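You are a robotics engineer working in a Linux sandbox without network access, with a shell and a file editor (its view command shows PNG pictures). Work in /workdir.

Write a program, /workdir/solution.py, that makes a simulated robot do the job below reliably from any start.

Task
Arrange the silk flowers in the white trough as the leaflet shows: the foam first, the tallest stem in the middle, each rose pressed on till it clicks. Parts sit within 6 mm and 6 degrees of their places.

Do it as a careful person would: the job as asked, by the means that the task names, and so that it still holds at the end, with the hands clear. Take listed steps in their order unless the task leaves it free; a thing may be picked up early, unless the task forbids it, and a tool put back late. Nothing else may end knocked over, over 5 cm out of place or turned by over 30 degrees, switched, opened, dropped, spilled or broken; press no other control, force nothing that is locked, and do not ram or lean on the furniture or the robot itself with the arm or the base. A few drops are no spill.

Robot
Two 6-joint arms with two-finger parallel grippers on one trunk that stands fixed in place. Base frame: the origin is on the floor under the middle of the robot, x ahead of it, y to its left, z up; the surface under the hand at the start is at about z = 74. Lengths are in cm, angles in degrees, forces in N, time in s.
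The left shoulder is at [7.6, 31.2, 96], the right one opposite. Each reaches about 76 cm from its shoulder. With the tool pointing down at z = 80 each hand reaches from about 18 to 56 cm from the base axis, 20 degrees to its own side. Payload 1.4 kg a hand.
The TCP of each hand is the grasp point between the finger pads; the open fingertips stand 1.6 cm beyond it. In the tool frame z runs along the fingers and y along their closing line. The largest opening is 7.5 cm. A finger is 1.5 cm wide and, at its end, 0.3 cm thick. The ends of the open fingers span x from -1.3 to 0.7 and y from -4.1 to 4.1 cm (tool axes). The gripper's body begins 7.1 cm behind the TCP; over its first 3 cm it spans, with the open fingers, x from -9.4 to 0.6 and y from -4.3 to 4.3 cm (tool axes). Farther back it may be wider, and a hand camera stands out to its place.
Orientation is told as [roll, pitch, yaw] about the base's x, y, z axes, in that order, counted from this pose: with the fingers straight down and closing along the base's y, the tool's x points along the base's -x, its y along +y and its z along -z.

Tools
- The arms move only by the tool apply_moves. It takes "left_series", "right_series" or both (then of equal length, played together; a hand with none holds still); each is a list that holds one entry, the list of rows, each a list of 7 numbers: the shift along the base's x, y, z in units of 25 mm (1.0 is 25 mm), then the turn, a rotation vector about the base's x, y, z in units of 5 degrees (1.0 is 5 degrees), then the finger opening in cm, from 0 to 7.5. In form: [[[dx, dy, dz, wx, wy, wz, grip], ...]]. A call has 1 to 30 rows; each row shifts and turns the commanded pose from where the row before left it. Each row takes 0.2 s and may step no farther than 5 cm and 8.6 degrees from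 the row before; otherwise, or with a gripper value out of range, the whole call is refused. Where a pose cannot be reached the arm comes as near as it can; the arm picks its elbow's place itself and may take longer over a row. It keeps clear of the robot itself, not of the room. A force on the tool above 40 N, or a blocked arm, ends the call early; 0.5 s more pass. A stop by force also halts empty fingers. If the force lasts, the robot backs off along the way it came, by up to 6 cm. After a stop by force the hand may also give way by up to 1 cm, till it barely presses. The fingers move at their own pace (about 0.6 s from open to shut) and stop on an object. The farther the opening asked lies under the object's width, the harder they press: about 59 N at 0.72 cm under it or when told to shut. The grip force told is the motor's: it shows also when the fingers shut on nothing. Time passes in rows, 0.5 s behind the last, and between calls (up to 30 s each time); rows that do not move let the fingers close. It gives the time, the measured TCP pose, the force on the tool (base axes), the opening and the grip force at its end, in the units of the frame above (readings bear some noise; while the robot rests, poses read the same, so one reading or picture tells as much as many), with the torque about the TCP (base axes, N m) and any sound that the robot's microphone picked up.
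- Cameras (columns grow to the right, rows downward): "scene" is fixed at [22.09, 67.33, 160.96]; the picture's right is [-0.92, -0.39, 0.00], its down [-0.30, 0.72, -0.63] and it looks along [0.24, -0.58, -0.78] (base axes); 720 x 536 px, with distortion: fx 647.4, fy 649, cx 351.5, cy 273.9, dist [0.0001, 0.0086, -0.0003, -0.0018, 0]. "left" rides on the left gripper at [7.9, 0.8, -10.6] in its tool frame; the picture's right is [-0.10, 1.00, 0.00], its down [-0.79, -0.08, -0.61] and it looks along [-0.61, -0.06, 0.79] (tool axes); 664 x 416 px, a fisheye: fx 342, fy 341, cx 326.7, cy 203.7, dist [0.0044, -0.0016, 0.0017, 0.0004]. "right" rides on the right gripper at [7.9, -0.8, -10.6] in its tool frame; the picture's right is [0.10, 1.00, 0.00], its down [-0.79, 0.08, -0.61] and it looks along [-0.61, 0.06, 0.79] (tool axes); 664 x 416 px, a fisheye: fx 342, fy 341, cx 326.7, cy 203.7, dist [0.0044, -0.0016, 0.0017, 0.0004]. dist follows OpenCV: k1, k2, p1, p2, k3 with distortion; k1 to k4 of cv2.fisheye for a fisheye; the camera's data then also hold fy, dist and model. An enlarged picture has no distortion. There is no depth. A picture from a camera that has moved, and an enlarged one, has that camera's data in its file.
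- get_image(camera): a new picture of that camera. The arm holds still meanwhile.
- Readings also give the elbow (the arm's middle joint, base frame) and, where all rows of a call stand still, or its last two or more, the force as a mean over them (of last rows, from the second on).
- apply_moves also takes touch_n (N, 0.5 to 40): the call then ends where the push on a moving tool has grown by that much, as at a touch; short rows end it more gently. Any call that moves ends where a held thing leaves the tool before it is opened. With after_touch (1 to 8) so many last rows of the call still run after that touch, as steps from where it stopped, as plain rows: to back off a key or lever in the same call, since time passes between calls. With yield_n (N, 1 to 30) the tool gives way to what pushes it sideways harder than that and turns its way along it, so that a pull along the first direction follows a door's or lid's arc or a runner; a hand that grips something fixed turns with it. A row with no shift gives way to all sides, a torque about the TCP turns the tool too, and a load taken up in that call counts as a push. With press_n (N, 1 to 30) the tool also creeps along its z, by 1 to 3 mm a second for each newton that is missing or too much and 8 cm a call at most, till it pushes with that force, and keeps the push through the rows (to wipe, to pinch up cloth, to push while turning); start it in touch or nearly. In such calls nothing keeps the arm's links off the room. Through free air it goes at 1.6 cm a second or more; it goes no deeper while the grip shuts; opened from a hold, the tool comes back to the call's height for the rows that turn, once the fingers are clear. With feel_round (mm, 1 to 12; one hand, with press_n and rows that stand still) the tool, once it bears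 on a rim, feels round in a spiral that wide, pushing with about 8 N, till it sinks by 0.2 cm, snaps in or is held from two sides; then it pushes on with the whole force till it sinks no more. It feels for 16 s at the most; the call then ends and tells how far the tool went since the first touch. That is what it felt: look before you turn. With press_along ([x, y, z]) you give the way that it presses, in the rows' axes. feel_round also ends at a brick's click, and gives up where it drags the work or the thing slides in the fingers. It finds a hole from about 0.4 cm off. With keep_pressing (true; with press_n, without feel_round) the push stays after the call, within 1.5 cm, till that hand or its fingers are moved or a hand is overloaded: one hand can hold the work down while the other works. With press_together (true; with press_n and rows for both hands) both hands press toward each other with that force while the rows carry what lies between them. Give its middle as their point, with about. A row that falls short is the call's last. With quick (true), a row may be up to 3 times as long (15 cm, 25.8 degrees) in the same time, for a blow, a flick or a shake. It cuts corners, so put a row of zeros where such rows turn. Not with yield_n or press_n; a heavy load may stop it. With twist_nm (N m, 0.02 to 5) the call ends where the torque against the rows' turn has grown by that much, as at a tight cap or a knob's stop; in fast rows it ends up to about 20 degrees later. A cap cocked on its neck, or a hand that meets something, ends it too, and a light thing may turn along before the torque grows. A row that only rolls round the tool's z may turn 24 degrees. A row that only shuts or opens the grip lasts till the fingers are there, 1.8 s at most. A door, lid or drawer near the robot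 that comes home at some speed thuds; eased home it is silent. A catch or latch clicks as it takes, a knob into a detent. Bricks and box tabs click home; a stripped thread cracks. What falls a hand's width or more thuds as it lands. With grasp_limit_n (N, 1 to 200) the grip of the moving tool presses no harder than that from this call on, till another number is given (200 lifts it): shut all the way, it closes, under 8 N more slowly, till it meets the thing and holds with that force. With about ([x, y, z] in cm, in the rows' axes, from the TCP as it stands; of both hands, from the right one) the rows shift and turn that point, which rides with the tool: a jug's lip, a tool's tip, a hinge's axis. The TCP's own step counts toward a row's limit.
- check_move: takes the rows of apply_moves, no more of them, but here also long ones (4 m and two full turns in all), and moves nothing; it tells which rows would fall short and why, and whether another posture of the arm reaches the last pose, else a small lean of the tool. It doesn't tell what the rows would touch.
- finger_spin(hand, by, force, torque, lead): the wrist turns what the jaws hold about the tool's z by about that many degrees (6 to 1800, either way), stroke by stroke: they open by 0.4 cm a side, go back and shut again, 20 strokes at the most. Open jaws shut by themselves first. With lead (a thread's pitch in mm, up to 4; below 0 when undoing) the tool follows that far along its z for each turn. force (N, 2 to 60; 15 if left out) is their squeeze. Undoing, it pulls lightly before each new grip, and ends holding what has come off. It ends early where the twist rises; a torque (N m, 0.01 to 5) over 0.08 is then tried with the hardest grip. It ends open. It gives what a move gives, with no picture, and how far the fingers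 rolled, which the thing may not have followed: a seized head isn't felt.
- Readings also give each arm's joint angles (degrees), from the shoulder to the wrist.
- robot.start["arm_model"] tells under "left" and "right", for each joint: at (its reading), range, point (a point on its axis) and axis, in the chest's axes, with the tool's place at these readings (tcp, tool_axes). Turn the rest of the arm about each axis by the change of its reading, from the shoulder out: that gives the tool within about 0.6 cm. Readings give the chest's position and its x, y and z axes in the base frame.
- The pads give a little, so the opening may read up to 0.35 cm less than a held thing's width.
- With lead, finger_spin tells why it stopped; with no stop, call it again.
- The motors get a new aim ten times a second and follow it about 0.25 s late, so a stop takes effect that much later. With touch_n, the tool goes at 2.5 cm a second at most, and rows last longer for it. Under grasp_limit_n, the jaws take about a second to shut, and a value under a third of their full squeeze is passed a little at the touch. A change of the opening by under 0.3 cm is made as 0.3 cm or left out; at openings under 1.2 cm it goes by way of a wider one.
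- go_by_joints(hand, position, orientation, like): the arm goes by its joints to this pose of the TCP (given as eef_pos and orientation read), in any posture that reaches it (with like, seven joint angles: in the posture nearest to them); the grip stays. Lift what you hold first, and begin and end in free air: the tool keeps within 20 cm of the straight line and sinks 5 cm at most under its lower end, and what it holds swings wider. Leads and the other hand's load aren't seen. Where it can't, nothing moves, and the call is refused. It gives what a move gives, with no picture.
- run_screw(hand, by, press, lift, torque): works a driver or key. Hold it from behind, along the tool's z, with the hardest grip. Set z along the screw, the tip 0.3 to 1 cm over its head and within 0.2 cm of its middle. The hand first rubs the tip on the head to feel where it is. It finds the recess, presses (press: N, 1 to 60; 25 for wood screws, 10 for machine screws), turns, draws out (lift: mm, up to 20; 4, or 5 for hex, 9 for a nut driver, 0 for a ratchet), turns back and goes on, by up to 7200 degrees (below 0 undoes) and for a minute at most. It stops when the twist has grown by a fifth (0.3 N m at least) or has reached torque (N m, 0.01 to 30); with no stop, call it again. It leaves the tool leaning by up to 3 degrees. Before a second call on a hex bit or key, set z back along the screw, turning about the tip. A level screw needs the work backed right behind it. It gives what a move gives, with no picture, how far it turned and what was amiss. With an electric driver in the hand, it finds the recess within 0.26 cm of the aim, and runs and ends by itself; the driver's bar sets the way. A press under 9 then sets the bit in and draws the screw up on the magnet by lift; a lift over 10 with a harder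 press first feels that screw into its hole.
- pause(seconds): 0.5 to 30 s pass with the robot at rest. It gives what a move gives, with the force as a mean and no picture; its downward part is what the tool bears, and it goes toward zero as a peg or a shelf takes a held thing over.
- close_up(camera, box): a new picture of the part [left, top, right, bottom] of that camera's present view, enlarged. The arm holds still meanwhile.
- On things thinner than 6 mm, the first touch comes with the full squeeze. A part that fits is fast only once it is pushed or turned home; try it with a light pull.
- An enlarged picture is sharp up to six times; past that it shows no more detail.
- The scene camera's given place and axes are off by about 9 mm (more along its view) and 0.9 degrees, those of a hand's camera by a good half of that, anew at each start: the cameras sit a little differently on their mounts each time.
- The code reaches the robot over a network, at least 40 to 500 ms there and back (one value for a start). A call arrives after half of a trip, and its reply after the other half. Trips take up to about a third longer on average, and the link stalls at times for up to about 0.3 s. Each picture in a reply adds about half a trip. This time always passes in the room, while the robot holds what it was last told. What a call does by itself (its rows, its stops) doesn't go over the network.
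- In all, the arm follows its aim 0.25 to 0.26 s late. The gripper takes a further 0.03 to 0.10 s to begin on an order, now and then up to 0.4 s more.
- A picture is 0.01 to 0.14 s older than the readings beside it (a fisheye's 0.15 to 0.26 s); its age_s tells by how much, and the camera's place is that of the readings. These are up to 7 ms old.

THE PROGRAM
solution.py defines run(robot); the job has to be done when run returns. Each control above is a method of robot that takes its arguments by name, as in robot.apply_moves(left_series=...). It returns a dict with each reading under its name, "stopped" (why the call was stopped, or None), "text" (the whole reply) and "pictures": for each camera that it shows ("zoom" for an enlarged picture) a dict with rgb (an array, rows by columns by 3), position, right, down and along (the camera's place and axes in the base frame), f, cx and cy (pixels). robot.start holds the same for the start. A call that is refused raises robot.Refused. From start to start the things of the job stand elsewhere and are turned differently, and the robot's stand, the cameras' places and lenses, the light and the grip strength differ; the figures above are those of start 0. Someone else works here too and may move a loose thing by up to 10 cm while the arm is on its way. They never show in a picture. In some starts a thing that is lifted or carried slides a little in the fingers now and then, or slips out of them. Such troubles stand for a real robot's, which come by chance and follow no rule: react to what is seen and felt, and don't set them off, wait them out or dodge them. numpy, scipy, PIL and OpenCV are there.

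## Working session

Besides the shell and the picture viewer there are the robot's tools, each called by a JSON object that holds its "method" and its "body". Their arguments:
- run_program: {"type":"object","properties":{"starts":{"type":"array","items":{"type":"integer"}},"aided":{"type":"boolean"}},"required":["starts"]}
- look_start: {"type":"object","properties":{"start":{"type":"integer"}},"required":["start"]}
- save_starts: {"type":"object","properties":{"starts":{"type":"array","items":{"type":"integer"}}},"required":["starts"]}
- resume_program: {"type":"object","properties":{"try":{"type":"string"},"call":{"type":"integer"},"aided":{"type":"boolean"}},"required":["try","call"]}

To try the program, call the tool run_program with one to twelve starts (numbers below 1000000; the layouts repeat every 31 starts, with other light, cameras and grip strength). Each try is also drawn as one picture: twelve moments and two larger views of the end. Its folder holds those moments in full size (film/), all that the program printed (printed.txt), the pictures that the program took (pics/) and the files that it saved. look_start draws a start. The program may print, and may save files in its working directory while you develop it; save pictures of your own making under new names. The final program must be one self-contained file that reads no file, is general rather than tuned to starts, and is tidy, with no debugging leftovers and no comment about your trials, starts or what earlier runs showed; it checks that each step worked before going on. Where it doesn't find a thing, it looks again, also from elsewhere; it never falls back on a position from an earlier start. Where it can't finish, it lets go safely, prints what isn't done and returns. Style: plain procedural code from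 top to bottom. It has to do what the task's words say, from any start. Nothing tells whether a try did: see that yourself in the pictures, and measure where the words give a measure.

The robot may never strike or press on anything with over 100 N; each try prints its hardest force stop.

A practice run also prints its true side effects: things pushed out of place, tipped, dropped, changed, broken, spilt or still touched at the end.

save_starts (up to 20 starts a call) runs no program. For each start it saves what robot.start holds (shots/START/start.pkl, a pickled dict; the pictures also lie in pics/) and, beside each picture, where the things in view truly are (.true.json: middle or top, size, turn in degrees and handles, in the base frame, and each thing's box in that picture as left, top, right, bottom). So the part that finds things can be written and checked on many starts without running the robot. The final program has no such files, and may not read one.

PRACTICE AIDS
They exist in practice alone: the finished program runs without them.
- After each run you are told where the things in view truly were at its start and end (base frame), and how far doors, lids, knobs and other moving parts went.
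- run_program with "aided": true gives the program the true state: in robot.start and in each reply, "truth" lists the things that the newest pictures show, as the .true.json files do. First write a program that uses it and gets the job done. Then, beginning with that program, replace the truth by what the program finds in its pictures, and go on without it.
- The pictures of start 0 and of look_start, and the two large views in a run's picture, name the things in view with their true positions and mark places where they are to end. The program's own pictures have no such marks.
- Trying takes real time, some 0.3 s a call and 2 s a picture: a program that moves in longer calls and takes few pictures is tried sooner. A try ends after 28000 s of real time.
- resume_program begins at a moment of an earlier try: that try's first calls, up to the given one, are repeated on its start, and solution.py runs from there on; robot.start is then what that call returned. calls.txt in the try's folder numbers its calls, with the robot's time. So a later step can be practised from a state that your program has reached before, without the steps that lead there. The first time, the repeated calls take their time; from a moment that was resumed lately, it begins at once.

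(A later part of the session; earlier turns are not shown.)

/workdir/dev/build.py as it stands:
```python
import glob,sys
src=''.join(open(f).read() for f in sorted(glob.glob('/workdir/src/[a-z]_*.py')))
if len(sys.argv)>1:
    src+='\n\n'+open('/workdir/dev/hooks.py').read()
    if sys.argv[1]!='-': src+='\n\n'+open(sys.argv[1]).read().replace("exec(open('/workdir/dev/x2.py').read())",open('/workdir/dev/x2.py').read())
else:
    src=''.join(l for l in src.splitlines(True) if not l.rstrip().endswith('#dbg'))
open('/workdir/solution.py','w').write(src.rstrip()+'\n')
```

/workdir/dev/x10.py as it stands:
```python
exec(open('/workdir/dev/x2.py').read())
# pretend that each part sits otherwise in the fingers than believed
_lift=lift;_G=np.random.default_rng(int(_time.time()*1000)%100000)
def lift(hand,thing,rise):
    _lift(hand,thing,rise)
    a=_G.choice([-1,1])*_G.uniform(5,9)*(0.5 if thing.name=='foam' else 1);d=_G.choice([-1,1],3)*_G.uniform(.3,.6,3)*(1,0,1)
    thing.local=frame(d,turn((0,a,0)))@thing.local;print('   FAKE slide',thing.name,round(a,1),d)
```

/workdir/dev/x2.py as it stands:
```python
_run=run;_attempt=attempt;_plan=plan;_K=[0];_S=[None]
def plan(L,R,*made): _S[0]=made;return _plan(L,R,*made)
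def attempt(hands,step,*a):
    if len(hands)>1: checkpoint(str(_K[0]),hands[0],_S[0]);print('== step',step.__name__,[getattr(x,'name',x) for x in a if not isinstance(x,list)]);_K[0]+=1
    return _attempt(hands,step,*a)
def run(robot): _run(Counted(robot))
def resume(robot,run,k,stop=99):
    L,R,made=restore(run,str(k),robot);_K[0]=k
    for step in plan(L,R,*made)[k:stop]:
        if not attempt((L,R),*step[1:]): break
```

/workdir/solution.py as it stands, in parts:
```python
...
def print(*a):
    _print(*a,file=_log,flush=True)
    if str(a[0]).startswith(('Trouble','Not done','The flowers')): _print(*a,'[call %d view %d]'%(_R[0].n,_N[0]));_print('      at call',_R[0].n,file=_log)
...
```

```bash
cd /workdir && cat src/g_steps.py
```

```text
# ---------------------------------------------------------------- the steps

def make_things():
    """The things of the job, at the places where the search for them begins."""
    trough = make_thing("trough", TROUGH, on_table(49, 4, -90))
    foam = make_thing("foam", FOAM, on_table(37, 1, -90), width=FOAM_WIDTH)
    stem_stand = make_thing("stem stand", STEM_STAND, on_table(50, 37, -90))
    rose_stand = make_thing("rose stand", ROSE_STAND, on_table(50, -29, -90))
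    kinds = [("tall stem", 17.9), ("medium stem", 14.3), ("medium stem", 14.3), ("short stem", 10.7), ("short stem", 10.7)]
    shapes = [(name, stem_shape(length), length - 1.5, 1.25) for name, length in kinds] + [("leaf sprig", SPRIG, 12.0, 1.9)] * 2
    stems = [make_thing(name, shape, frame((*at, SEAT)), stem_stand, grip, width)
             for (name, shape, grip, width), at in zip(shapes, TUBES)]
    roses = [make_thing(colour + " rose", rose_shape(colour), frame((*at, SEAT)), rose_stand, 2.7, 3.66)
             for colour, at in zip(("blue", "blue", "white", "white", "pink"), CUPS)]
    return trough, foam, stem_stand, rose_stand, stems, roses


def sort_roses(view, stand, roses):
    """Tells by their colours which rose sits in which cup of the stand."""
    patch = np.array([(x, y, SEAT + 3.2) for x in (-0.9, -0.3, 0.3, 0.9) for y in (-0.9, -0.3, 0.3, 0.9)])
    rgb = sample(view.rgb, project(view, apply(stand.local, [patch + (*at, 0) for at in CUPS])))
    scores = np.array([likeness(rgb, rose.name.split()[0]).mean(1) for rose in roses])
    chosen = linear_sum_assignment(scores, maximize=True)
    print('colours', chosen[1], scores[chosen])  #dbg
    if scores[chosen].min() < 0.25:
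        raise Trouble("the colours of the roses are not clear")
    for rose, cup in zip(roses, chosen[1]):
        rose.local = frame((*CUPS[cup], SEAT))


def park(hand):
    """Takes an empty hand out of the way and opens it."""
    rest = tool_pose(hand.base + (26, 0, 106), 0, 35)
    if np.linalg.norm(between(tool(hand), rest)[:3]) > 3:
        travel(hand, rest)
    if hand.grip < 7.5:
        open_to(hand, 7.5)


def hold(hand, thing, pose):
    """Moves the held thing to a pose close by."""
    goal = pose @ inverse(thing.local)
    if joint_margin(hand, as_read(goal, hand.offset, hand.askew)) < OVERREACH:
        raise Trouble(f"the {hand.name} hand does not reach far enough from this side")
    move(hand, goal, pace=1.0)
    settle(hand, goal, pivot=thing.local[:3, 3])


def lower(hand, thing, pose, step=0.5):
    """Takes the held thing straight down to a pose in short steps, each aimed anew. Tells how far above it it stopped."""
    goal = pose @ inverse(thing.local)
    left, behind = tool(hand)[2, 3] - goal[2, 3], 0.0
    while left > 0.1 and behind < 1.2:
        wanted = max(0.0, left - step)
        move(hand, raised(goal, wanted), pace=0.3)
        left = tool(hand)[2, 3] - goal[2, 3]
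        behind = max(0.0, behind + left - wanted - 0.05)
    show(hand, 'lower %.2f %.2f' % (left, behind))  #dbg
    return left


def lift(hand, thing, rise):
    """Lifts a gripped thing off its place."""
    thing.origin = thing.on, thing.local, rise
    attach(thing, hand, where(thing))
    move(hand, raised(tool(hand), rise), pace=1.0)


def take_foam(hand, foam, trough):
    ground = foam.on or foam
    locate(hand, ground)
    grasps = [tool_pose((0, 0, FOAM_HEIGHT + 0.4), 0, tilt) for tilt in range(20, 50, 5)]
    grasp = max(grasps, key=lambda g: min(12, *(reach_margin(hand, raised(where(t), z) @ g) for t in (foam, trough) for z in (0, 9))))
    open_to(hand, 7.5)
    travel(hand, raised(where(foam), 3.5) @ grasp)
    confirm(hand, ground)
    move(hand, raised(where(foam), 2) @ grasp, where(foam) @ grasp, pace=1.0)
    settle(hand, where(foam) @ grasp, 0.15)
    shut(hand, 30)
    if not 2.5 < hand.width < FOAM_WIDTH:
        raise Trouble("the foam is not in the hand")
    lift(hand, foam, 8)


def measure_foam(eye, foam, trough, width, elevation=35):
    """The foam's pose on the trough, as the free hand's camera sees it."""
    shape = [piece(p.points * (1, width / FOAM_WIDTH, 1), p.colour) for p in FOAM]
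    points = np.r_[corners(TROUGH[:1], trough.local), corners(FOAM[:1], where(foam))][::7]
    views = [screened(view, eye, foam) for view in stereo(eye, trough, points, (15, 45), elevation, 40)]
    pose, quality = best_fit(views, shape, where(foam), (1.5, 1.5, 1.5, 4, 6, 4), 0.8)
    print('foam off', pp(inverse(trough.local) @ pose))  #dbg
    if quality < 0.5:
        raise Trouble("the foam is not seen at the trough")
    return inverse(trough.local) @ pose


def put_foam(hand, foam, trough):
    eye = hand.other
    travel(hand, raised(trough.local, RIM + 1.5) @ inverse(foam.local))
    correct(hand, trough.local @ measure_foam(eye, foam, trough, hand.width) @ inverse(foam.local))
    aim = 0.0
    for _ in range(10):
        hold(hand, foam, trough.local @ frame((aim, 0, RIM + 0.7)))
        off = measure_foam(eye, foam, trough, hand.width)
        attach(foam, hand, trough.local @ off)
        if abs(off[0, 3] - aim) > 0.15 or abs(off[1, 3]) > 0.4 or np.linalg.norm(turn_of(off)) > 1.5:
            continue
        lower(hand, foam, trough.local @ frame((aim, 0, RIM - 2)))
        off = measure_foam(eye, foam, trough, hand.width)
        attach(foam, hand, trough.local @ off)
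        if off[2, 3] + 14.6 * abs(off[2, 0]) < RIM - 1.2:
            break
        aim = np.clip(aim - 0.15 * np.sign(off[2, 0]), -0.3, 0.3)
        move(hand, raised(tool(hand), RIM + 1.5 - off[2, 3]), pace=1.0)
    else:
        raise Trouble("the foam does not go into the trough")
    lower(hand, foam, raised(trough.local, FLOOR), 0.8)
    open_to(hand, 7.0)
    attach(foam, trough, raised(trough.local, FLOOR))
    move(hand, raised(tool(hand), 6))


def is_down(foam):
    return foam.local[2, 3] + 14.6 * abs(foam.local[2, 0]) < FLOOR + 0.5


def check_foam(eye, foam, trough):
    """Sees that the foam lies flat on the trough's floor. From then on the two are found as one."""
    off = measure_foam(eye, foam, trough, FOAM_WIDTH, 45)
    attach(foam, trough, trough.local @ off)
    if not is_down(foam):
        raise Trouble("the foam is not down in the trough")
    pose = where(foam)
    attach(foam, None, raised(on_table(*pose[:2, 3], heading(pose[:3, 0])), FLOOR))
    foam.doubt = trough.doubt
    attach(trough, foam, trough.local)


BACK_OFF = frame((0, 0, -5))
ACROSS = 52
SIGHT_LINE = [piece([(7.9, -0.8, -15.6), (7.9, 0.8, -15.6), (2, -0.6, -1), (2, 0.6, -1), (0.6, 0, -2)])]


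def upright(position, azimuth):
    return frame(position, turn((0, 0, azimuth)))


def ease(hand, poses, opening, points):
    """How easily the hand takes up the poses: the least of its clearance (cm) and its reach."""
    body = gripper_shape(opening)
    reach = (min(reach_margin(hand, pose) for pose in poses) - 6) / 10
    return reach if reach < -1.3 else min(reach, 1.5, *(clearance(body, pose, points) for pose in poses))


def azimuths(hand, foot, grasp, rise, opening, points, widest=180, middle=0):
    """Pairs of merit and azimuth (up to widest either way of middle), the best first: how well the hand gets
    from there at a part with its foot at that point, backs off it, lifts it and sees it on the way in."""
    options = []
    for swing in range(-70, 71, 7):
        azimuth = outward(hand, foot) + swing
        pose = upright(foot, azimuth) @ grasp
        poses = [pose, pose @ frame((0, 0, -2.5)), pose @ BACK_OFF, raised(pose, rise / 2), raised(pose, rise)]
        if abs(azimuth - middle) <= widest:
            hidden = clearance(SIGHT_LINE, pose, points) < 0.2
            options.append((ease(hand, poses, opening, points) - abs(swing) / 150 - 0.4 * hidden, azimuth))
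    return sorted(options, reverse=True)


def plan_grasp(hand, part, goal):
    """The azimuth and the grasp with which to take an upright part, so that it can be set down with its foot at the goal."""
    points = obstacles(hand, part)
    tilts, widest = ((40, 45, 50, 35, 55), ACROSS) if "rose" in part.name else ((35, 40, 30, 45, 50, 55), 180)
    options = []
    for k, tilt in enumerate(tilts):
        grasp = tool_pose((0, 0, part.grip), 0, tilt)
        here, azimuth = azimuths(hand, where(part)[:3, 3], grasp, 4.5, part.width + 2, points)[0]
        there, _ = azimuths(hand, goal, grasp, 3.5 if "rose" in part.name else 6.0, part.width + 1, points, widest)[0]
        options.append((min(here, there) + 0.1 * (here + there) - 0.05 * k, azimuth, grasp))
    return max(options, key=lambda option: option[0])[1:]


def along(thing, *heights):
    return apply(where(thing), [(0, 0, z) for z in heights])


def fit_upright(views, eye, thing, guess, slack):
    """Fits a round thing in a hand's views; slack is sideways (cm), lengthways (cm) and lean (degrees)."""
    views = [screened(view, eye, thing) for view in views]
    side, length, lean = slack
    return best_fit(views, whole(thing, eye.things), guess, (side, side, length, lean, lean, 0.01), pivot=(0, 0, thing.grip))


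def take_part(hand, part, goal):
    """Draws a stem, sprig or rose out of its stand."""
    stand = part.on
    locate(hand, stand)
    azimuth, grasp = plan_grasp(hand, part, goal)
    attach(part, stand, upright(where(part)[:3, 3], azimuth))
    open_to(hand, part.width + 2)
    travel(hand, where(part) @ grasp @ BACK_OFF)
    if not ("stem" in part.name and sight_stem(hand, part, along(part, part.grip + 1.5, part.grip - 5))):
        confirm(hand, stand)
    move(hand, where(part) @ grasp @ frame((0, 0, -3)), where(part) @ grasp, pace=1.0)
    settle(hand, where(part) @ grasp, 0.15)
    shut(hand, 200)
    show(hand, 'shut')  #dbg
    if abs(hand.width - part.width) > 0.45:
        raise Trouble(f"the {part.name} is not in the hand")
    lift(hand, part, 4.8)


def carry(hand, part, goal, hover, rise, widest=180):
    """Takes a held part to the point hover, upright and turned so that it can be set down with its foot at the goal."""
    options = azimuths(hand, goal, inverse(part.local), rise, part.width + 1, obstacles(hand), widest)
    travel(hand, *(upright(hover, azimuth) @ inverse(part.local) for merit, azimuth in options if merit > options[0][0] - 0.7))


def back_off(hand, points):
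    """Draws the open hand up or back, whichever way keeps it farthest from the points, in steps that are each aimed anew."""
    start = tool(hand)
    back = -towards(facing(start))
    ways = [unit(UP * up + back * (1 - up)) for up in (0.5, 0.7, 1.0, 0.35, 0.2)]
    way = max(ways, key=lambda way: min(ease(hand, [frame(way * cm) @ start], hand.width, points) - 0.2 * min(cm, 4) for cm in range(1, 7)))
    print('back off', way, [round(float(ease(hand, [frame(way * cm) @ start], hand.width, points)), 1) for cm in range(7)])  #dbg
    for cm in (1.2, 3, 6):
        move(hand, frame(way * cm) @ start, pace=1.0)
        print('    backed', between(frame(way * cm) @ start, tool(hand)))  #dbg


def let_go(hand, part):
    """Opens as far as the neighbours of a part allow, and backs off it."""
    points, pose = obstacles(hand, part), tool(hand)
    gap = max((0.5, 0.75, 1.0), key=lambda gap: min(gap, clearance(gripper_shape(part.width + 2 * gap), pose, points)))
    open_to(hand, part.width + 2 * gap)
    back_off(hand, points)


def view_stems(eye, stems, foam, *heights):
    """Two views of stems at the foam, from a height above their feet up to their heads."""
    places = [apply(inverse(foam.local), where(stem)[:3, 3])[0] for stem in stems]
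    points = [apply(foam.local, [(x, 0, FOAM_HEIGHT) for x in HOLES if min(abs(x - place) for place in places) < 8])]
    points += [along(stem, *heights, stem.grip + 1) for stem in stems]
    others = [t for t in eye.things if rides_on(t, foam) and t.grip and not any(rides_on(t, stem) for stem in stems)]
    square = heading(foam.local[:3, 1])
    return stereo(eye, foam, np.vstack(points), (square - 25 * eye.side, square - 60 * eye.side), 28, 34, others)


def measure_stem(hand, stem, foam, mouth, slack):
    """Finds the held stem at a hole's mouth with the free hand's camera. Gives its foot's offset from the mouth,
    its lean and whether it was seen well. The stem may have swung between the pads."""
    views = view_stems(hand.other, [stem], foam, 0, 3, 6)
    pose, quality = fit_upright(views, hand.other, stem, where(stem), (slack, 1.0, 4))
    for swing in (-9, 9, -18, 18):
        if quality < 0.6:
            guess = turn_about(tool(hand)[:3, 3], tool(hand)[:3, 1] * swing) @ where(stem)
            swung = fit_upright(views, hand.other, stem, guess, (1.2, 1.0, 4))
            pose, quality = swung if swung[1] > max(0.5, quality + 0.15) else (pose, quality)
    if quality < 0.35:
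        raise Trouble(f"the {stem.name} is not seen over the foam")
    swing = turn_of(pose @ inverse(where(stem))) @ tool(hand)[:3, 1]
    stem.local = frame(rotation=turn((0, swing, 0))) @ stem.local
    correct(hand, pose @ inverse(stem.local))
    print('stem off', pose[:3, 3] - apply(foam.local, mouth), turn_between(pose[:3, 2], UP))  #dbg
    return pose[:3, 3] - apply(foam.local, mouth), turn_between(pose[:3, 2], UP), quality > 0.5


def put_stem(hand, stem, foam, hole, depth):
    """Sets a stem or sprig into a hole of the foam and lets go of it at that depth."""
    mouth = (hole, 0, FOAM_HEIGHT)
    hover = apply(foam.local, np.add(mouth, (1.5 * np.sign(hole), 0, 2.5)))
    carry(hand, stem, apply(foam.local, mouth) - UP * depth, hover, depth + 2.5)
    seen = False
    for k in range(6):
        off, lean, seen = measure_stem(hand, stem, foam, mouth, 0.6 if seen else 1.2)
        straight = turn(lean) @ where(stem)[:3, :3]
        hold(hand, stem, frame(apply(foam.local, mouth) + UP * 0.6, straight))
        if k and seen and np.linalg.norm(off[:2]) < 0.25 and np.linalg.norm(lean) < 1.5:
            break
    else:
        raise Trouble(f"the {stem.name} does not line up with its hole")
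    if lower(hand, stem, frame(apply(foam.local, mouth) - UP * depth, straight), 0.7) > 0.6:
        raise Trouble(f"the {stem.name} does not go into its hole")
    attach(stem, foam, frame(apply(foam.local, mouth) - UP * DEPTH, straight))
    let_go(hand, stem)


def check_stems(eye, stems, foam):
    """Notes how stems or sprigs stand in the foam."""
    views = view_stems(eye, stems, foam, 4, 7)
    for stem in stems:
        pose, quality = fit_upright(views, eye, stem, where(stem), (0.5, 0.7, 3))
        print('in foam', stem.name, pp(inverse(foam.local) @ pose), 'q %.2f' % quality)  #dbg
        if quality < 0.5:
            raise Trouble(f"the {stem.name} is not seen in the foam")
        attach(stem, foam, pose)


def stray(stem, height):
    """The offset, along the foam's axes, of a point of a stem from where it is when that stands upright in the nearest hole."""
    point = apply(stem.local, (0, 0, height))
    return point - (min(HOLES, key=lambda x: abs(x - point[0])), 0, FOAM_HEIGHT - DEPTH + height)


def is_planted(stem, foam):
    return stem.on is foam and np.linalg.norm(stray(stem, 0)[:2]) < 0.5 and stray(stem, 0)[2] < 0.55


def droop(stem):
    """How far sideways a stem's lean takes its rose."""
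    return np.linalg.norm(stray(stem, stem.grip + 2.6)[:2])


def measure_rose(hand, rose, stem):
    """Finds the held rose against the stem below it, where the lines of sight from both hands meet.
    Gives its offset from its seat and whether it was seen well."""
    points = np.r_[along(stem, stem.grip - 4, stem.grip), along(rose, 0, 3)]
    grasp, lines, seen = rose.local, [], True
    for eye in (hand, hand.other):
        view = sight_stem(eye, stem, points)
        if view is None:
            raise Trouble(f"the {stem.name} is not seen under the {rose.name}")
        pose, quality = best_fit([screened(view, eye, rose)], SOCKET, tool(hand) @ grasp, (0.7, 0.7, 0.7, 7, 7, 0.01), 0.85, (0, 0, 0.6))
        if quality < 0.4:
            raise Trouble(f"the {rose.name} is not seen over its stem")
        grasp, seen = inverse(tool(hand)) @ pose, seen and quality > 0.55
        lines.append((pose[:3, 3], unit(pose[:3, 3] - view.pose[:3, 3])))
    points, ways = np.array(lines).transpose(1, 0, 2)
    if abs((points[0] - points[1]) @ unit(np.cross(*ways))) > 0.6:
        raise Trouble(f"the two views of the {rose.name} disagree")
    aside = [np.eye(3) - 0.98 * np.outer(way, way) for way in ways]
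    foot = np.linalg.solve(sum(aside), sum(a @ point for a, point in zip(aside, points)))
    attach(rose, hand, frame(foot, pose[:3, :3]))
    print('rose off', pp(frame(-seat_of(stem)) @ where(rose)), 'gap', lines[0][0] - foot, lines[1][0] - foot)  #dbg
    return foot - seat_of(stem), seen


def seat_of(stem):
    return along(stem, stem.grip + 0.6)[0]


def press(hand):
    """Presses straight down till a click is heard, then eases off. The soft joints yield outward and
    upward under the load, so the command leads the other way. Tells whether it clicked."""
    start = tool(hand)
    ahead = towards(outward(hand, start[:3, 3]))
    lead = np.r_[-0.3 * ahead - 0.5 * UP, 0.85 * np.cross(UP, ahead)]
    for k in range(40):
        drift = between(tool(hand), start) * (1, 1, 0, 1, 1, 1)
        lead += 0.15 * drift
        stopped = play(hand, rows_of(lead + 0.6 * drift, 0.4) + [np.zeros(6)] * 2)
        clicked = any(word in str(hand.reply.get("heard")) for word in ("snap", "click"))
        if clicked or stopped or hand.reply[hand.name + "_force"][2] > 32 or np.linalg.norm(drift[:2]) > 0.8:
            break
    show(hand, 'pressed %s %s %s %s' % (clicked, k, lead, between(start, tool(hand))))  #dbg
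    for k in range(30):
        drift = between(tool(hand), start)
        if drift[2] < 0.45 and hand.reply[hand.name + "_force"][2] < 4:
            break
        play(hand, rows_of(drift * (0.8, 0.8, 0, 0.8, 0.8, 0.8) - 2 * lead, 0.5) + [np.zeros(6)] * 2)
    show(hand, 'eased %s %s' % (k, between(start, tool(hand))))  #dbg
    return clicked


def put_rose(hand, rose, stem, foam):
    eye = hand.other
    carry(hand, rose, seat_of(stem), seat_of(stem) + UP * 3.4, 3.5, ACROSS)
    azimuth = facing(tool(hand))
    points = np.r_[along(stem, stem.grip - 3, stem.grip - 1, stem.grip), along(rose, 0, 0.5)]
    others = [t for t in hand.things if rides_on(t, foam) and t.grip and t is not stem]
    print('az', azimuth)  #dbg
    look_from(eye, points, max(azimuth - 65, -ACROSS), 12, 33, others, azimuth)
    confirm(eye, foam, needed=False)
    for k in range(8):
        off, _ = measure_rose(hand, rose, stem)
        straight = turn(turn_between(where(rose)[:3, 2], where(stem)[:3, 2])) @ where(rose)[:3, :3]
        hold(hand, rose, frame(seat_of(stem) + UP * 1.3, straight))
        if k and np.linalg.norm(off[:2]) < 0.2:
            lower(hand, rose, frame(seat_of(stem) + UP * 0.4, straight), 0.35)
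            off, seen = measure_rose(hand, rose, stem)
            if seen and off[2] < 0.65 and np.linalg.norm(off[:2]) < 0.25:
                break
            move(hand, raised(tool(hand), 1.5), pace=0.5)
    else:
        raise Trouble(f"the {rose.name} does not go on its pin")
    park(eye)
    if not press(hand):
        raise Trouble(f"the {rose.name} does not click")
    attach(rose, stem, frame(seat_of(stem), where(stem)[:3, :3]))
    stand_up(hand, rose, stem, foam)


def stand_up(hand, rose, stem, foam):
    """Swings a gripped rose about its stem's hole until the stem stands upright, and lets go of it there."""
    for _ in range(4):
        check_stems(hand.other, [stem], foam)
        if droop(stem) < 0.13:
            break
        swing = np.cross(foam.local[:3, :3] @ stray(stem, stem.grip + 2.6), UP) / (stem.grip + 2.6 - DEPTH / 2)
        settle(hand, turn_about(along(stem, DEPTH / 2)[0], np.degrees(swing)) @ tool(hand), 0.05)
    let_go(hand, rose)


def straighten(hand, rose, stem, foam):
    """Takes hold of a rose on a leaning stem, if there is room for that, and stands it up."""
    points, options = obstacles(hand, stem), []
    for tilt in (45, 50, 55, 60, 65, 70):
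        grasp = tool_pose((0, 0, rose.grip), 0, tilt)
        merit, azimuth = azimuths(hand, seat_of(stem), grasp, 0, rose.width + 1.5, points, 58, heading(foam.local[:3, 1]))[0]
        options.append((merit, where(rose) @ upright((0, 0, 0), azimuth - heading(where(rose)[:3, 0])) @ grasp))
    merit, goal = max(options, key=lambda option: option[0])
    print('straighten', hand.name, rose.name, merit)  #dbg
    if merit < -0.2:
        return
    park(hand.other)
    open_to(hand, rose.width + 1.5)
    travel(hand, goal @ BACK_OFF)
    if not sight_stem(hand, stem, along(stem, stem.grip - 4, stem.grip + 3)):
        raise Trouble(f"the {stem.name} is not where it was")
    move(hand, goal @ frame((0, 0, -3)), goal, pace=1.0)
    settle(hand, goal, 0.1)
    shut(hand, 5)
    stand_up(hand, rose, stem, foam)
    check_stems(hand.other, [stem], foam)
```

```bash
cd /workdir && python3 dev/build.py dev/x10.py && python3 -c "import ast;ast.parse(open('solution.py').read())" && wc solution.py
```

```text
 1606  9783 76264 solution.py
```

{"method": "run_program", "body": {"starts": [38,63]}}

```text
start 38: the program ran to its end; ended at 1723 s after 1450 calls; force stops 0; side effects: none; picture: runs/054_start38/film.png
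truly, at the start (base frame, cm): white trough middle [49.7, 4.1, 76.9], turned -90.0 degrees; foam block middle [36.6, 3.1, 77.3], turned -90.0 degrees; short stem middle [48.1, 39.1, 80.7], turned -100.0 degrees; medium stem middle [53.5, 42.0, 82.5], turned -100.0 degrees; tall stem middle [51.4, 27.1, 84.3], turned -100.0 degrees; medium stem middle [52.6, 34.5, 82.5], turned -100.0 degrees; short stem middle [46.9, 31.7, 80.7], turned -100.0 degrees; leaf sprig middle [44.0, 43.8, 81.8], turned -100.0 degrees; leaf sprig middle [41.5, 29.0, 81.8], turned -100.0 degrees; blue silk rose middle [56.1, -32.0, 77.4], turned -70.0 degrees; white silk rose middle [64.3, -32.7, 77.4], turned -70.0 degrees; pink silk rose middle [53.7, -25.4, 77.4], turned -70.0 degrees; white silk rose middle [59.6, -19.5, 77.4], turned -70.0 degrees; blue silk rose middle [61.9, -26.1, 77.4], turned -70.0 degrees; stem stand middle [48.0, 35.3, 76.1], turned -100.0 degrees; flower head stand middle [58.2, -27.5, 75.1], turned -70.0 degrees
truly, at the end (base frame, cm): white trough middle [49.7, 4.1, 76.9], turned -90.0 degrees; foam block middle [49.8, 4.0, 78.0], turned -90.0 degrees; short stem middle [49.9, 13.3, 83.1], turned -151.0 degrees; medium stem middle [49.9, 8.6, 84.9], turned -171.0 degrees; tall stem middle [49.8, 4.0, 86.7], turned -134.0 degrees; medium stem middle [49.9, -0.6, 84.9], turned -99.0 degrees; short stem middle [49.7, -5.3, 83.1], turned -46.0 degrees; leaf sprig middle [49.7, 17.1, 84.2], turned 172.0 degrees; leaf sprig middle [49.7, -9.2, 84.2], turned -146.0 degrees; blue silk rose middle [49.5, -5.4, 89.6], turned -41.0 degrees; white silk rose middle [49.9, 8.6, 93.2], turned -37.0 degrees; pink silk rose middle [49.8, 4.0, 96.8], turned -22.0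 degrees; white silk rose middle [49.9, -0.6, 93.2], turned -34.0 degrees; blue silk rose middle [50.1, 13.3, 89.6], turned -41.0 degrees; stem stand middle [47.9, 35.3, 76.1], turned -99.0 degrees; flower head stand middle [57.8, -27.6, 75.1], turned -69.0 degrees
Trouble: the left hand does not reach far enough from this side. [call 300 view 51]
Trouble: the right hand finds no place to look from. [call 303 view 51]
Trouble: the right hand does not reach far enough from this side. [call 538 view 90]
The flowers are arranged. [call 1450 view 254]

start 63: the program ran to its end; ended at 1828 s after 1343 calls; force stops 0; side effects: none; picture: runs/054_start63/film.png
truly, at the start (base frame, cm): white trough middle [49.7, 4.1, 76.9], turned -90.0 degrees; foam block middle [36.5, 6.8, 77.3], turned -94.0 degrees; short stem middle [46.9, 43.2, 80.7], turned -68.0 degrees; medium stem middle [49.9, 48.5, 82.5], turned -68.0 degrees; tall stem middle [56.0, 34.7, 84.3], turned -68.0 degrees; medium stem middle [53.1, 41.7, 82.5], turned -68.0 degrees; short stem middle [49.7, 36.3, 80.7], turned -68.0 degrees; leaf sprig middle [40.9, 45.0, 81.8], turned -68.0 degrees; leaf sprig middle [46.5, 31.1, 81.8], turned -68.0 degrees; blue silk rose middle [47.8, -33.0, 77.4], turned -106.0 degrees; white silk rose middle [54.0, -38.4, 77.4], turned -106.0 degrees; pink silk rose middle [49.8, -26.2, 77.4], turned -106.0 degrees; white silk rose middle [57.9, -24.9, 77.4], turned -106.0 degrees; blue silk rose middle [56.0, -31.7, 77.4], turned -106.0 degrees; stem stand middle [48.8, 40.0, 76.1], turned -68.0 degrees; flower head stand middle [52.1, -30.6, 75.1], turned -106.0 degrees
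truly, at the end (base frame, cm): white trough middle [49.7, 4.1, 76.9], turned -90.0 degrees; foam block middle [49.7, 4.1, 78.0], turned -90.0 degrees; short stem middle [49.8, 13.3, 83.1], turned -144.0 degrees; medium stem middle [49.7, 8.7, 84.9], turned -171.0 degrees; tall stem middle [49.7, 4.2, 86.7], turned -100.0 degrees; medium stem middle [49.7, -0.5, 84.9], turned -81.0 degrees; short stem middle [49.6, -5.1, 83.1], turned -45.0 degrees; leaf sprig middle [49.7, 17.3, 84.2], turned -165.0 degrees; leaf sprig middle [49.8, -9.0, 84.2], turned -125.0 degrees; blue silk rose middle [49.8, 13.3, 89.6], turned -93.0 degrees; white silk rose middle [49.7, 8.7, 93.2], turned -105.0 degrees; pink silk rose middle [49.7, 4.2, 96.8], turned -57.0 degrees; white silk rose middle [49.7, -0.5, 93.2], turned -59.0 degrees; blue silk rose middle [49.6, -5.1, 89.6], turned -40.0 degrees; stem stand middle [48.7, 39.9, 76.1], turned -68.0 degrees; flower head stand middle [51.9, -30.5, 75.1], turned -106.0 degrees
Trouble: the white rose does not click. [call 700 view 118]
The flowers are arranged. [call 1343 view 228]
```

```bash
cd /workdir && grep -n "pressed\|Trouble\|eased\|== step" runs/054_start63/log.txt | head -60; echo; grep -n -B12 -A6 "does not click" runs/054_start63/log.txt | cut -c1-260
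```

```text
2:== step survey ['left', 'right', 'stem stand', 'rose stand']
26:== step set_foam ['left', 'foam', 'trough']
78:== step set_stem ['left', 'tall stem', 'foam', 0]
115:== step set_stem ['left', 'medium stem', 'foam', 4.6]
152:== step set_stem ['left', 'medium stem', 'foam', -4.6]
189:== step set_stem ['left', 'short stem', 'foam', 9.2]
248:== step set_stem ['left', 'short stem', 'foam', -9.2]
285:== step set_rose ['right', 'blue rose', 'short stem', 'foam']
314:pressed True 9 [-0.26 -0.16 -0.5  -0.43  0.75 -0.04] [ 0.06  0.01 -1.39  0.15 -0.13 -0.1 ] 583.6 [50.41 -4.95 89.04] [2.2, -40.8, 48.8] F [0.22, -0.39, 7.75] w 3.69 50.7 off [0.35 0.25 0.17] ask [ 1.2 -1.5 -0.7]  
315:eased 5 [-0.06  0.07 -0.4  -0.    0.3   0.09] 592.3 [50.29 -4.89 90.03] [2.5, -40.4, 48.8] F [-1.92, -0.74, -0.18] w 3.69 50.6 off [0.35 0.25 0.17] ask [ 1.2 -1.5 -0.7]  
345:== step set_rose ['right', 'blue rose', 'short stem', 'foam']
375:pressed True 10 [-0.13 -0.17 -0.5  -0.51  0.5   0.03] [ 0.02  0.   -1.35  0.16 -0.17 -0.34] 706.5 [50.63 13.33 89.23] [-2.5, -53.6, 11.6] F [-0.78, 0.86, 6.35] w 3.61 50.2 off [-0.02  0.38  0.08] ask [-0.4 -2.9  0.9]  
376:eased 7 [-0.01  0.12 -0.06  0.22 -0.16  0.14] 718.7 [50.6  13.45 90.52] [-2.4, -53.6, 12.0] F [-0.38, -0.13, -0.81] w 3.61 50.6 off [-0.02  0.38  0.08] ask [-0.4 -2.9  0.9]  
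406:== step set_rose ['right', 'white rose', 'medium stem', 'foam']
436:pressed True 8 [-0.21 -0.16 -0.5  -0.43  0.67 -0.03] [-0.02 -0.01 -1.25  0.1   0.1  -0.06] 827.2 [50.32 -0.57 92.77] [5.0, -45.1, 44.3] F [0.62, -0.02, 5.68] w 3.64 50.7 off [0.45 0.16 0.2 ] ask [ 0.7 -1.1 -0.1]  
437:eased 4 [-0.01 -0.01 -0.43 -0.14  0.14  0.1 ] 834.2 [50.33 -0.57 93.59] [4.8, -44.9, 44.6] F [-0.43, -0.52, 0.76] w 3.64 50.4 off [0.45 0.16 0.2 ] ask [ 0.7 -1.1 -0.1]  
475:== step set_rose ['right', 'white rose', 'medium stem', 'foam']
510:pressed False 17 [-0.26 -0.21 -0.5  -0.64  0.71  0.  ] [ 0.71  0.63 -0.63  2.18 -2.21 -0.05] 965.4 [51.32  9.34 93.53] [0.0, -57.0, 47.9] F [0.29, 0.49, 9.43] w 3.61 50.7 off [0.43 0.31 0.28] ask [ 0.2 -1.   0.7] stopped in row 4 (right hand): the arm was blocked; the commanded pose is now the measured one 
511:eased 1 [ 0.23  0.22 -0.4   0.41 -0.45  0.12] 967.1 [50.84  8.93 93.76] [0.2, -54.5, 47.9] F [-1.35, -0.84, -0.32] w 3.61 51.2 off [0.43 0.31 0.28] ask [ 0.2 -1.   0.7]  
512:Trouble: the white rose does not click.
543:pressed True 16 [-0.21 -0.14 -0.5  -0.49  0.65  0.12] [ 0.06  0.03 -1.24  0.52 -0.59 -0.06] 1043.6 [50.64  8.51 92.98] [-1.5, -55.4, 0.2] F [-0.59, 0.43, 12.96] w 3.61 50.5 off [0.47 0.35 0.17] ask [-0.6 -2.7  1.1]  
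544:eased 10 [ 0.19  0.14  0.02  0.18 -0.3   0.05] 1061.2 [50.77  8.62 94.24] [-2.1, -55.1, 0.8] F [0.07, 0.08, -0.86] w 3.61 50.4 off [0.47 0.35 0.17] ask [-0.6 -2.7  1.1]  
593:== step set_rose ['right', 'pink rose', 'tall stem', 'foam']
622:pressed True 7 [-0.15 -0.13 -0.5  -0.46  0.63 -0.  ] [ 0.13  0.02 -0.64  0.11 -0.18  0.03] 1173.9 [50.6   4.61 96.8 ] [1.9, -44.3, 51.3] F [1.68, 1.36, 5.63] w 3.61 50.8 off [0.21 0.65 0.14] ask [ 1.4 -1.1 -0.9]  
623:eased 2 [-0.14 -0.06 -0.25 -0.05  0.41 -0.02] 1177.5 [50.33  4.53 97.19] [2.4, -43.8, 50.9] F [-2.11, -1.31, 1.58] w 3.61 50.8 off [0.21 0.65 0.14] ask [ 1.4 -1.1 -0.9]  
653:== step look_over ['left', 'right', 'foam']
815:== step set_stem ['left', 'leaf sprig', 'foam', 13.2]
862:== step set_stem ['left', 'leaf sprig', 'foam', -13.2]
900:== step look_over ['left', 'right', 'foam']

500-   fit [116] 59 stem q 0.94 [49.66  8.55 77.74] moved [-0.17 -0.35  0.07] [0.2 0.5 0. ] 0.0s
501-   fit [116] 3 green q 1.00 [50.24  8.43 92.49] moved [ 0.11  0.05 -0.02] [ 0.4 -0.5  0. ] 0.0s
502-rose off [ 0.12 -0.    1.42] lean [0.2 1.6] yaw 47.6 gap [-0.08 -0.1   0.03] [-0.04  0.02  0.01]
503-lower -0.10 0.49 932.5 [50.43  8.64 94.1 ] [0.3, -53.9, 47.7] F [-0.6, -1.1, 0.7] w 3.61 50.5 off [0.26 0.24 0.22] ask [ 0.5 -1.3  0.2]  
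504-   fit [117] 59 stem q 0.83 [50.05  8.32 77.61] moved [ 0.1   0.01 -0.06] [ 0.6 -0.2  0. ] 0.3s
505-   fit [117] 3 green q 1.00 [50.09  8.33 91.54] moved [-0.11 -0.    0.02] [-0.4  0.6  0. ] 0.0s
506-   fit [118] 59 stem q 0.86 [49.91  8.47 77.66] moved [-0.06 -0.11 -0.01] [0.2 0.4 0. ] 0.3s
507-   fit [118] 3 green q 1.00 [50.13  8.47 91.5 ] moved [ 0.12  0.06 -0.04] [-0.4 -0.3 -0. ] 0.0s
508-rose off [0.03 0.03 0.43] lean [-0.7  1. ] yaw 47.6 gap [-0.09 -0.11  0.04] [-0.05  0.02 -0.  ]
509-   !! call 699 apply_moves stopped: stopped in row 4 (right hand): the arm was blocked; the commanded pose is now the measured one | heard: None
510-pressed False 17 [-0.26 -0.21 -0.5  -0.64  0.71  0.  ] [ 0.71  0.63 -0.63  2.18 -2.21 -0.05] 965.4 [51.32  9.34 93.53] [0.0, -57.0, 47.9] F [0.29, 0.49, 9.43] w 3.61 50.7 off [0.43 0.31 0.28] ask [ 0.2 -1.   0.7] stopped in row 4 (right hand): the arm was 
511-eased 1 [ 0.23  0.22 -0.4   0.41 -0.45  0.12] 967.1 [50.84  8.93 93.76] [0.2, -54.5, 47.9] F [-1.35, -0.84, -0.32] w 3.61 51.2 off [0.43 0.31 0.28] ask [ 0.2 -1.   0.7]  
512:Trouble: the white rose does not click.
513-      at call 700
514-   look left [-33.  39.  41.] cost 3.0 0
515-   fit [119] 37 foam q 0.95 [50.81  4.16 74.01] moved [-0.29  0.74 -0.66] [ 1.6  0.7 -1.6] 0.0s
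516-   anchor left foam [-0.1  -0.16 -0.64] 0.0
517-az -0.7865542371656256
518-   look left [-56.  16.  33.] cost 0.0 0
```

```bash
cd /workdir && grep -n -B10 -A8 "Trouble" runs/054_start38/log.txt | cut -c1-240
```

```text
212-shut 351.1 [46.96 32.04 84.46] [-7.8, -45.1, -40.7] F [-0.51, -0.13, 0.22] w 1.22 50.9 off [0.34 0.07 0.77] ask [-3.6 -4.7  3.8]  
213-   FAKE slide short stem 6.8 [-0.51  0.   -0.55]
214-   look right [37. 28. 47.] cost 8.7 0
215-   fit [50] 22 foam q 0.99 [50.54  2.67 74.48] moved [ 0.43  0.44 -0.19] [-0.4 -0.1 -0.7] 0.1s
216-   anchor right foam [ 1.5  -0.76 -0.69] 2.3
217-   look right [64. 12. 34.] cost 6.4 0
218-   fit [51] 22 foam q 0.93 [50.54  2.61 74.18] moved [ 0.5   0.43 -0.49] [-0.2 -0.5 -0.1] 0.0s
219-   anchor right foam [0.67 0.06 0.47] 1.1
220-   fit [50, 51] 3 stem q 0.75 [50.53 -6.43 82.67] moved [ 1.31  0.37 -1.64] [ -1.6 -10.4   0.3] 0.5s
221-stem off [ 0.93 -0.41  1.38] [-2.23 10.42  0.  ]
222:Trouble: the left hand does not reach far enough from this side.
223-      at call 300
224:Trouble: the right hand finds no place to look from.
225-      at call 303
226-   look right [27. 29. 55.] cost 6.8 0
227-   fit [52] 22 foam q 0.89 [50.12  2.7  74.68] moved [0.46 0.   0.01] [ 0.8 -0.2 -0.5] 0.1s
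228-   anchor right foam [ 0.32 -1.28 -1.4 ] 0.6
229-   ! short 311 check_move ["right hand : row 2 (row 2: 's body; short by 8.0 cm and 14.0 degrees; another posture of the arm)"]
230-   look right [13.  1. 34.] cost 4.7 0
231-   fit [53] 22 foam q 0.80 [50.22  3.35 74.66] moved [-0.21  0.06 -0.01] [-0.6  0.8 -0.8] 0.4s
232-   anchor right foam [-0.37  0.8   1.74] 0.4
--
377-   fit [87] 59 stem q 0.99 [49.97 13.21 77.97] moved [-0.53  0.21  0.38] [-0.2 -0.2  0. ] 0.0s
378-   fit [87] 3 green q 0.98 [50.78 12.76 91.33] moved [-0.26  0.46  0.  ] [3.6 0.1 0. ] 0.0s
379-   fit [88] 59 stem q 0.97 [50.   13.48 77.97] moved [-0.6   0.48  0.38] [ 0.7 -0.5  0. ] 0.0s
380-   fit [88] 3 green q 0.93 [50.38 12.49 91.66] moved [-0.41 -0.23  0.35] [ 1.9 -2.7 -0. ] 0.0s
381-rose off [-0.19 -0.18  4.19] lean [ 6.  -2.7] yaw 1.7 gap [ 0.54  0.08 -0.25] [ 0.14 -0.19  0.08]
382-   fit [89] 59 stem q 0.92 [50.18 12.83 77.26] moved [-0.2  -0.07 -0.33] [ 1.1  0.3 -0. ] 0.0s
383-   fit [89] 3 green q 0.99 [50.62 13.21 88.79] moved [ 0.08  0.04 -0.1 ] [ 2.8 -0.   0. ] 0.0s
384-   fit [90] 59 stem q 0.96 [50.12 13.29 77.75] moved [-0.42  0.34  0.16] [ 1.9 -1.4 -0. ] 0.0s
385-   fit [90] 3 green q 1.00 [50.42 13.21 88.55] moved [-0.21  0.01 -0.25] [ 1.4 -1.4  0. ] 0.0s
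386-rose off [0.05 0.34 1.3 ] lean [ 2.9 -1. ] yaw 2.1 gap [0.15 0.01 0.11] [-0.06  0.01 -0.14]
387:Trouble: the right hand does not reach far enough from this side.
388-      at call 538
389-   look left [-30.  31.  55.] cost 6.5 0
390-   fit [91] 31 foam q 0.91 [51.11  5.9  73.78] moved [-2.3   1.03 -0.89] [-0.3 -0.9  3.2] 0.1s
391-   anchor left foam [1.55 3.04 3.61] 3.8
392-az 50.42888374880673
393-   look left [-18.  16.  33.] cost 1.0 0
394-   fit [92] 31 foam q 0.90 [49.58  3.15 73.77] moved [ 0.52 -0.39 -0.9 ] [-0.2  0.3 -0.8] 0.1s
395-   anchor left foam [1.32 1.61 3.9 ] 2.2
```

```bash
cd /workdir && cp -r src tmp/src_v7 && python3 dev/build.py && awk 'length>120{print FILENAME": "FNR": "length}' solution.py | wc -l && awk 'length>120{print FNR": "$0}' solution.py && python3 - <<'E'
import ast,collections
t=ast.parse(open('/workdir/solution.py').read())
names=collections.Counter(n.id for n in ast.walk(t) if isinstance(n,ast.Name) and isinstance(n.ctx,ast.Load))
attrs=collections.Counter(n.attr for n in ast.walk(t) if isinstance(n,ast.Attribute) and isinstance(n.ctx,ast.Load))
for n in t.body:
    if isinstance(n,(ast.FunctionDef,ast.ClassDef)) and not names[n.name]: print('unused def',n.name)
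    if isinstance(n,ast.Assign):
        for x in ast.walk(n):
            if isinstance(x,ast.Name) and isinstance(x.ctx,ast.Store) and not names[x.id]: print('unused const',x.id)
    if isinstance(n,(ast.Import,ast.ImportFrom)):
        for a in n.names:
            if not names[(a.asname or a.name)]: print('unused import',a.name)
for f in ast.walk(t):
    if isinstance(f,ast.FunctionDef):
        loads={x.id for x in ast.walk(f) if isinstance(x,ast.Name) and isinstance(x.ctx,ast.Load)}
        stores={x.id for x in ast.walk(f) if isinstance(x,ast.Name) and isinstance(x.ctx,ast.Store)}|{a.arg for a in f.args.args}
        for s in stores-loads-{'_'}: print('unused local',f.name,s)
        tops={n.name for n in t.body if isinstance(n,ast.FunctionDef)}
        for s in stores&tops: print('shadow',f.name,s)
for c in ast.walk(t):
    if isinstance(c,ast.Call) and getattr(c.func,'id','')=='SimpleNamespace':
        for k in c.keywords:
            if not attrs[k.arg]: print('unused attr',k.arg)
print([f.name for f in t.body if isinstance(f,ast.FunctionDef) and not ast.get_docstring(f)])
E
```

```text
26
169:     box((-14.6, 14.6), (side * 3.5, side * 3.52), (z - 0.11, z + 0.11), "stripe") for side in (-1, 1) for z in (1.27, 4.48)]
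177: STEM_STAND = [slab(20, 15.6, 0, 1.2, 0.2, "wood", 0.13)] + [lathe([(1.05, 1.2), (1.05, 4.15)], "wood", at) for at in TUBES]
226:         return above(-np.abs(red - 0.04), -0.15, 0.07) * above(-np.abs(yellow - 0.03), -0.24, 0.07) * above(light, 3.8, 0.3)
228:         return above(red, 0.04, 0.06) * above(yellow - red + 0.07 * (light - 4.4), 0.075, 0.075) * above(yellow, 0.2, 0.08)
297:         keep[keep] = (kinds[index[keep]] != "green") | (first_hit(rivals, eye, points[keep] - outward[keep] * inward)[1] < 0)
303:     """How sharply a colour ends at each place along rows of pixels. A stem's green also stands out a little from other greens."""
442:                 total = total + np.where(in_picture(view, pixels), sample(blur[colour], pixels), 0.5 + 0.25 * weights) @ weights
551:     shoulder = np.degrees(np.arctan2(ahead, above) - np.arccos((span ** 2 + upper ** 2 - fore ** 2) / (2 * span * upper)))
610:         if np.linalg.norm(apply(pose, pivot) - apply(now, pivot)) < within and np.linalg.norm(turn_of(pose @ inverse(now))) < 0.8:
882:     """An enlarged view of the points, with the hand anchored on the head of a standing stem; None if that isn't seen."""
927:             if (unlike is None or abs(wish[0] - unlike) > 22) and reach_margin(hand, pose) > 5 and clearance(body, pose, near) > 4:
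929:                 seen = in_picture(lens, project(lens, points), 15) & ~blocked(other + placed(pose, body), lens.pose[:3, 3], points)
943:     for swing, elevation, distance, reach in ((0, 50, 37, 9), (0, 60, 42, 15), (25, 55, 40, 15), (-25, 55, 40, 15), (0, 50, 36, 15)):
979:     kinds = [("tall stem", 17.9), ("medium stem", 14.3), ("medium stem", 14.3), ("short stem", 10.7), ("short stem", 10.7)]
980:     shapes = [(name, stem_shape(length), length - 1.5, 1.25) for name, length in kinds] + [("leaf sprig", SPRIG, 12.0, 1.9)] * 2
1019:     """Takes the held thing straight down to a pose in short steps, each aimed anew. Tells how far above it it stopped."""
1041:     grasp = max(grasps, key=lambda g: min(12, *(reach_margin(hand, raised(where(t), z) @ g) for t in (foam, trough) for z in (0, 9))))
1137:     """The azimuth and the grasp with which to take an upright part, so that it can be set down with its foot at the goal."""
1157:     return best_fit(views, whole(thing, eye.things), guess, (side, side, length, lean, lean, 0.01), pivot=(0, 0, thing.grip))
1181:     travel(hand, *(upright(hover, azimuth) @ inverse(part.local) for merit, azimuth in options if merit > options[0][0] - 0.7))
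1185:     """Draws the open hand up or back, whichever way keeps it farthest from the points, in steps that are each aimed anew."""
1189:     way = max(ways, key=lambda way: min(ease(hand, [frame(way * cm) @ start], hand.width, points) - 0.2 * min(cm, 4) for cm in range(1, 7)))
1261:     """The offset, along the foam's axes, of a point of a stem from where it is when that stands upright in the nearest hole."""
1284:         pose, quality = best_fit([screened(view, eye, rose)], SOCKET, tool(hand) @ grasp, (0.7, 0.7, 0.7, 7, 7, 0.01), 0.85, (0, 0, 0.6))
1366:         merit, azimuth = azimuths(hand, seat_of(stem), grasp, 0, rose.width + 1.5, points, 58, heading(foam.local[:3, 1]))[0]
1390:     """If the fingers have shut on nothing, their load has slipped out. It is to be looked for where it was taken from."""
unused def run
shadow piece corners
shadow gripper_shape corners
shadow fingertips_shape corners
shadow outline along
shadow outline outward
shadow open_outline outward
shadow find_edges along
shadow find_edges outward
shadow fit move
shadow sweep outward
shadow probes outward
shadow snap box
shadow view_pose lift
unused local press k
['unit', 'frame', 'turn_of', 'turn_about', 'inverse', 'apply', 'on_table', 'heading', 'towards', 'corners', 'box', 'in_picture', 'sample', 'read_pose', 'camera_pose', 'tool', 'reach_margin', 'note', 'open_to', 'shut', 'raised', 'where', 'attach', 'rides_on', 'held', 'path', 'follow', 'view_of', 'take_foam', 'put_foam', 'is_down', 'upright', 'along', 'is_planted', 'seat_of', 'put_rose', 'load_of', 'survey', 'set_foam', 'set_stem', 'set_rose', 'run']
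```

```bash
cd /workdir && cat dev/ed.py && cat dev/hooks.py && grep -n "outward(hand\|along(" src/*.py dev/hooks.py | wc -l
```

```text
def sub(p,a,b,n=1):
    p='/workdir/'+p;s=open(p).read();assert a in s,(p,a);open(p,'w').write(s.replace(a,b) if n==0 else s.replace(a,b,n))
def cut(p,a,b,new):
    p='/workdir/'+p;s=open(p).read();i=s.index(a);j=s.index(b,i) if b else len(s);open(p,'w').write(s[:i]+new+s[j:])
import pickle as _pk, os as _os, time as _time
np.set_printoptions(precision=2,suppress=True,linewidth=200)
_N=[0]
_log=open('log.txt','w');_print=print
def print(*a):
    _print(*a,file=_log,flush=True)
    if str(a[0]).startswith(('Trouble','Not done','The flowers')): _print(*a,'[call %d view %d]'%(_R[0].n,_N[0]));_print('      at call',_R[0].n,file=_log)
_R=[None]
_snap=snap
def snap(hand,*a,**k):
    v=_snap(hand,*a,**k);_N[0]+=1;v.n=_N[0];v.tool=tool(hand);v.read=hand.read;v.hand=hand.name;v.white=hand.white;v.joints=hand.reply[hand.name+'_joint angles'];v.width=hand.width
    d=dict(vars(v));d['rgb']=cv2.imencode('.webp',np.clip(v.rgb*hand.white+.5,0,255).astype(np.uint8),[cv2.IMWRITE_WEBP_QUALITY,101])[1]
    _pk.dump(d,open(f'v{v.n:03d}.pkl','wb'));return v
_best_fit=best_fit
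def best_fit(views,shape,pose,slack,*a,**k):
    t=_time.time();r=_best_fit(views,shape,pose,slack,*a,**k)
    ns=[v.n for v in views if hasattr(v,'n')];d=inverse(pose)@r[0]
    _pk.dump(dict(ns=ns,poses=[v.pose for v in views],hands=[v.cover for v in views],shape=shape,guess=pose,slack=slack,pose=r[0],q=r[1],a=a,k=k),open(f'f{_N[0]:03d}_{len([f for f in _os.listdir(".") if f.startswith("f%03d_"%_N[0])])}.pkl','wb'))
    print('   fit',ns,len(shape),shape[0].colour,'q %.2f'%r[1],r[0][:3,3],'moved',d[:3,3],turn_of(d).round(1),'%.1fs'%(_time.time()-t))
    return r
def show(h,tag=''):
    r=h.reply;n=h.name;print(tag,r['time_s'],tool(h)[:3,3],r[n+'_orientation'],'F',r.get(n+'_mean force',r[n+'_force']),'w',r[n+'_width'],r[n+'_gripper_force'],'off',h.offset,'ask',turn_of(h.askew).round(1),r['stopped'] or '',[l for l in r['text'].split('\n') if 'sound' in l.lower() or 'click' in l.lower()] or '')
class Counted:
    def __init__(s,robot,n=0): s.r=robot;s.n=n;s.start=robot.start;s.Refused=robot.Refused;_R[0]=s
    def __getattr__(s,name):
        f=getattr(s.r,name)
        def g(**k):
            r=f(**k);s.n+=1
            if r.get('stopped') or 'heard' in r['text']: print('   !! call',s.n,name,'stopped:',r.get('stopped'),'| heard:',repr(r.get('heard')))
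            if 'short' in r['text']: print('   ! short',s.n,name,[l.replace('would fall short','').replace('the arm would meet the robot','').replace(' reaches the last pose','')[:130] for l in r['text'].split('\n') if 'short' in l])
            return r
        return g
def checkpoint(tag,L,*state):
    robot=L.robot;L.robot=L.other.robot=None
    _pk.dump((robot.n,_N[0],L,state),open(f'cp_{tag}.pkl','wb'));L.robot=L.other.robot=robot;print('== checkpoint',tag,'call',robot.n,'t',L.reply['time_s'])
def restore(run,tag,robot):
    import glob
    n,_N[0],L,state=_pk.load(open(glob.glob(f'/workdir/runs/{run}*/cp_{tag}.pkl')[0],'rb'));L.robot=L.other.robot=Counted(robot,n);return (L,L.other,*state)
def pp(p): return f'{p[:3,3]} lean {turn_between(UP,p[:3,2])[:2].round(1)} yaw {heading(p[:3,0]):.1f}'
14
```

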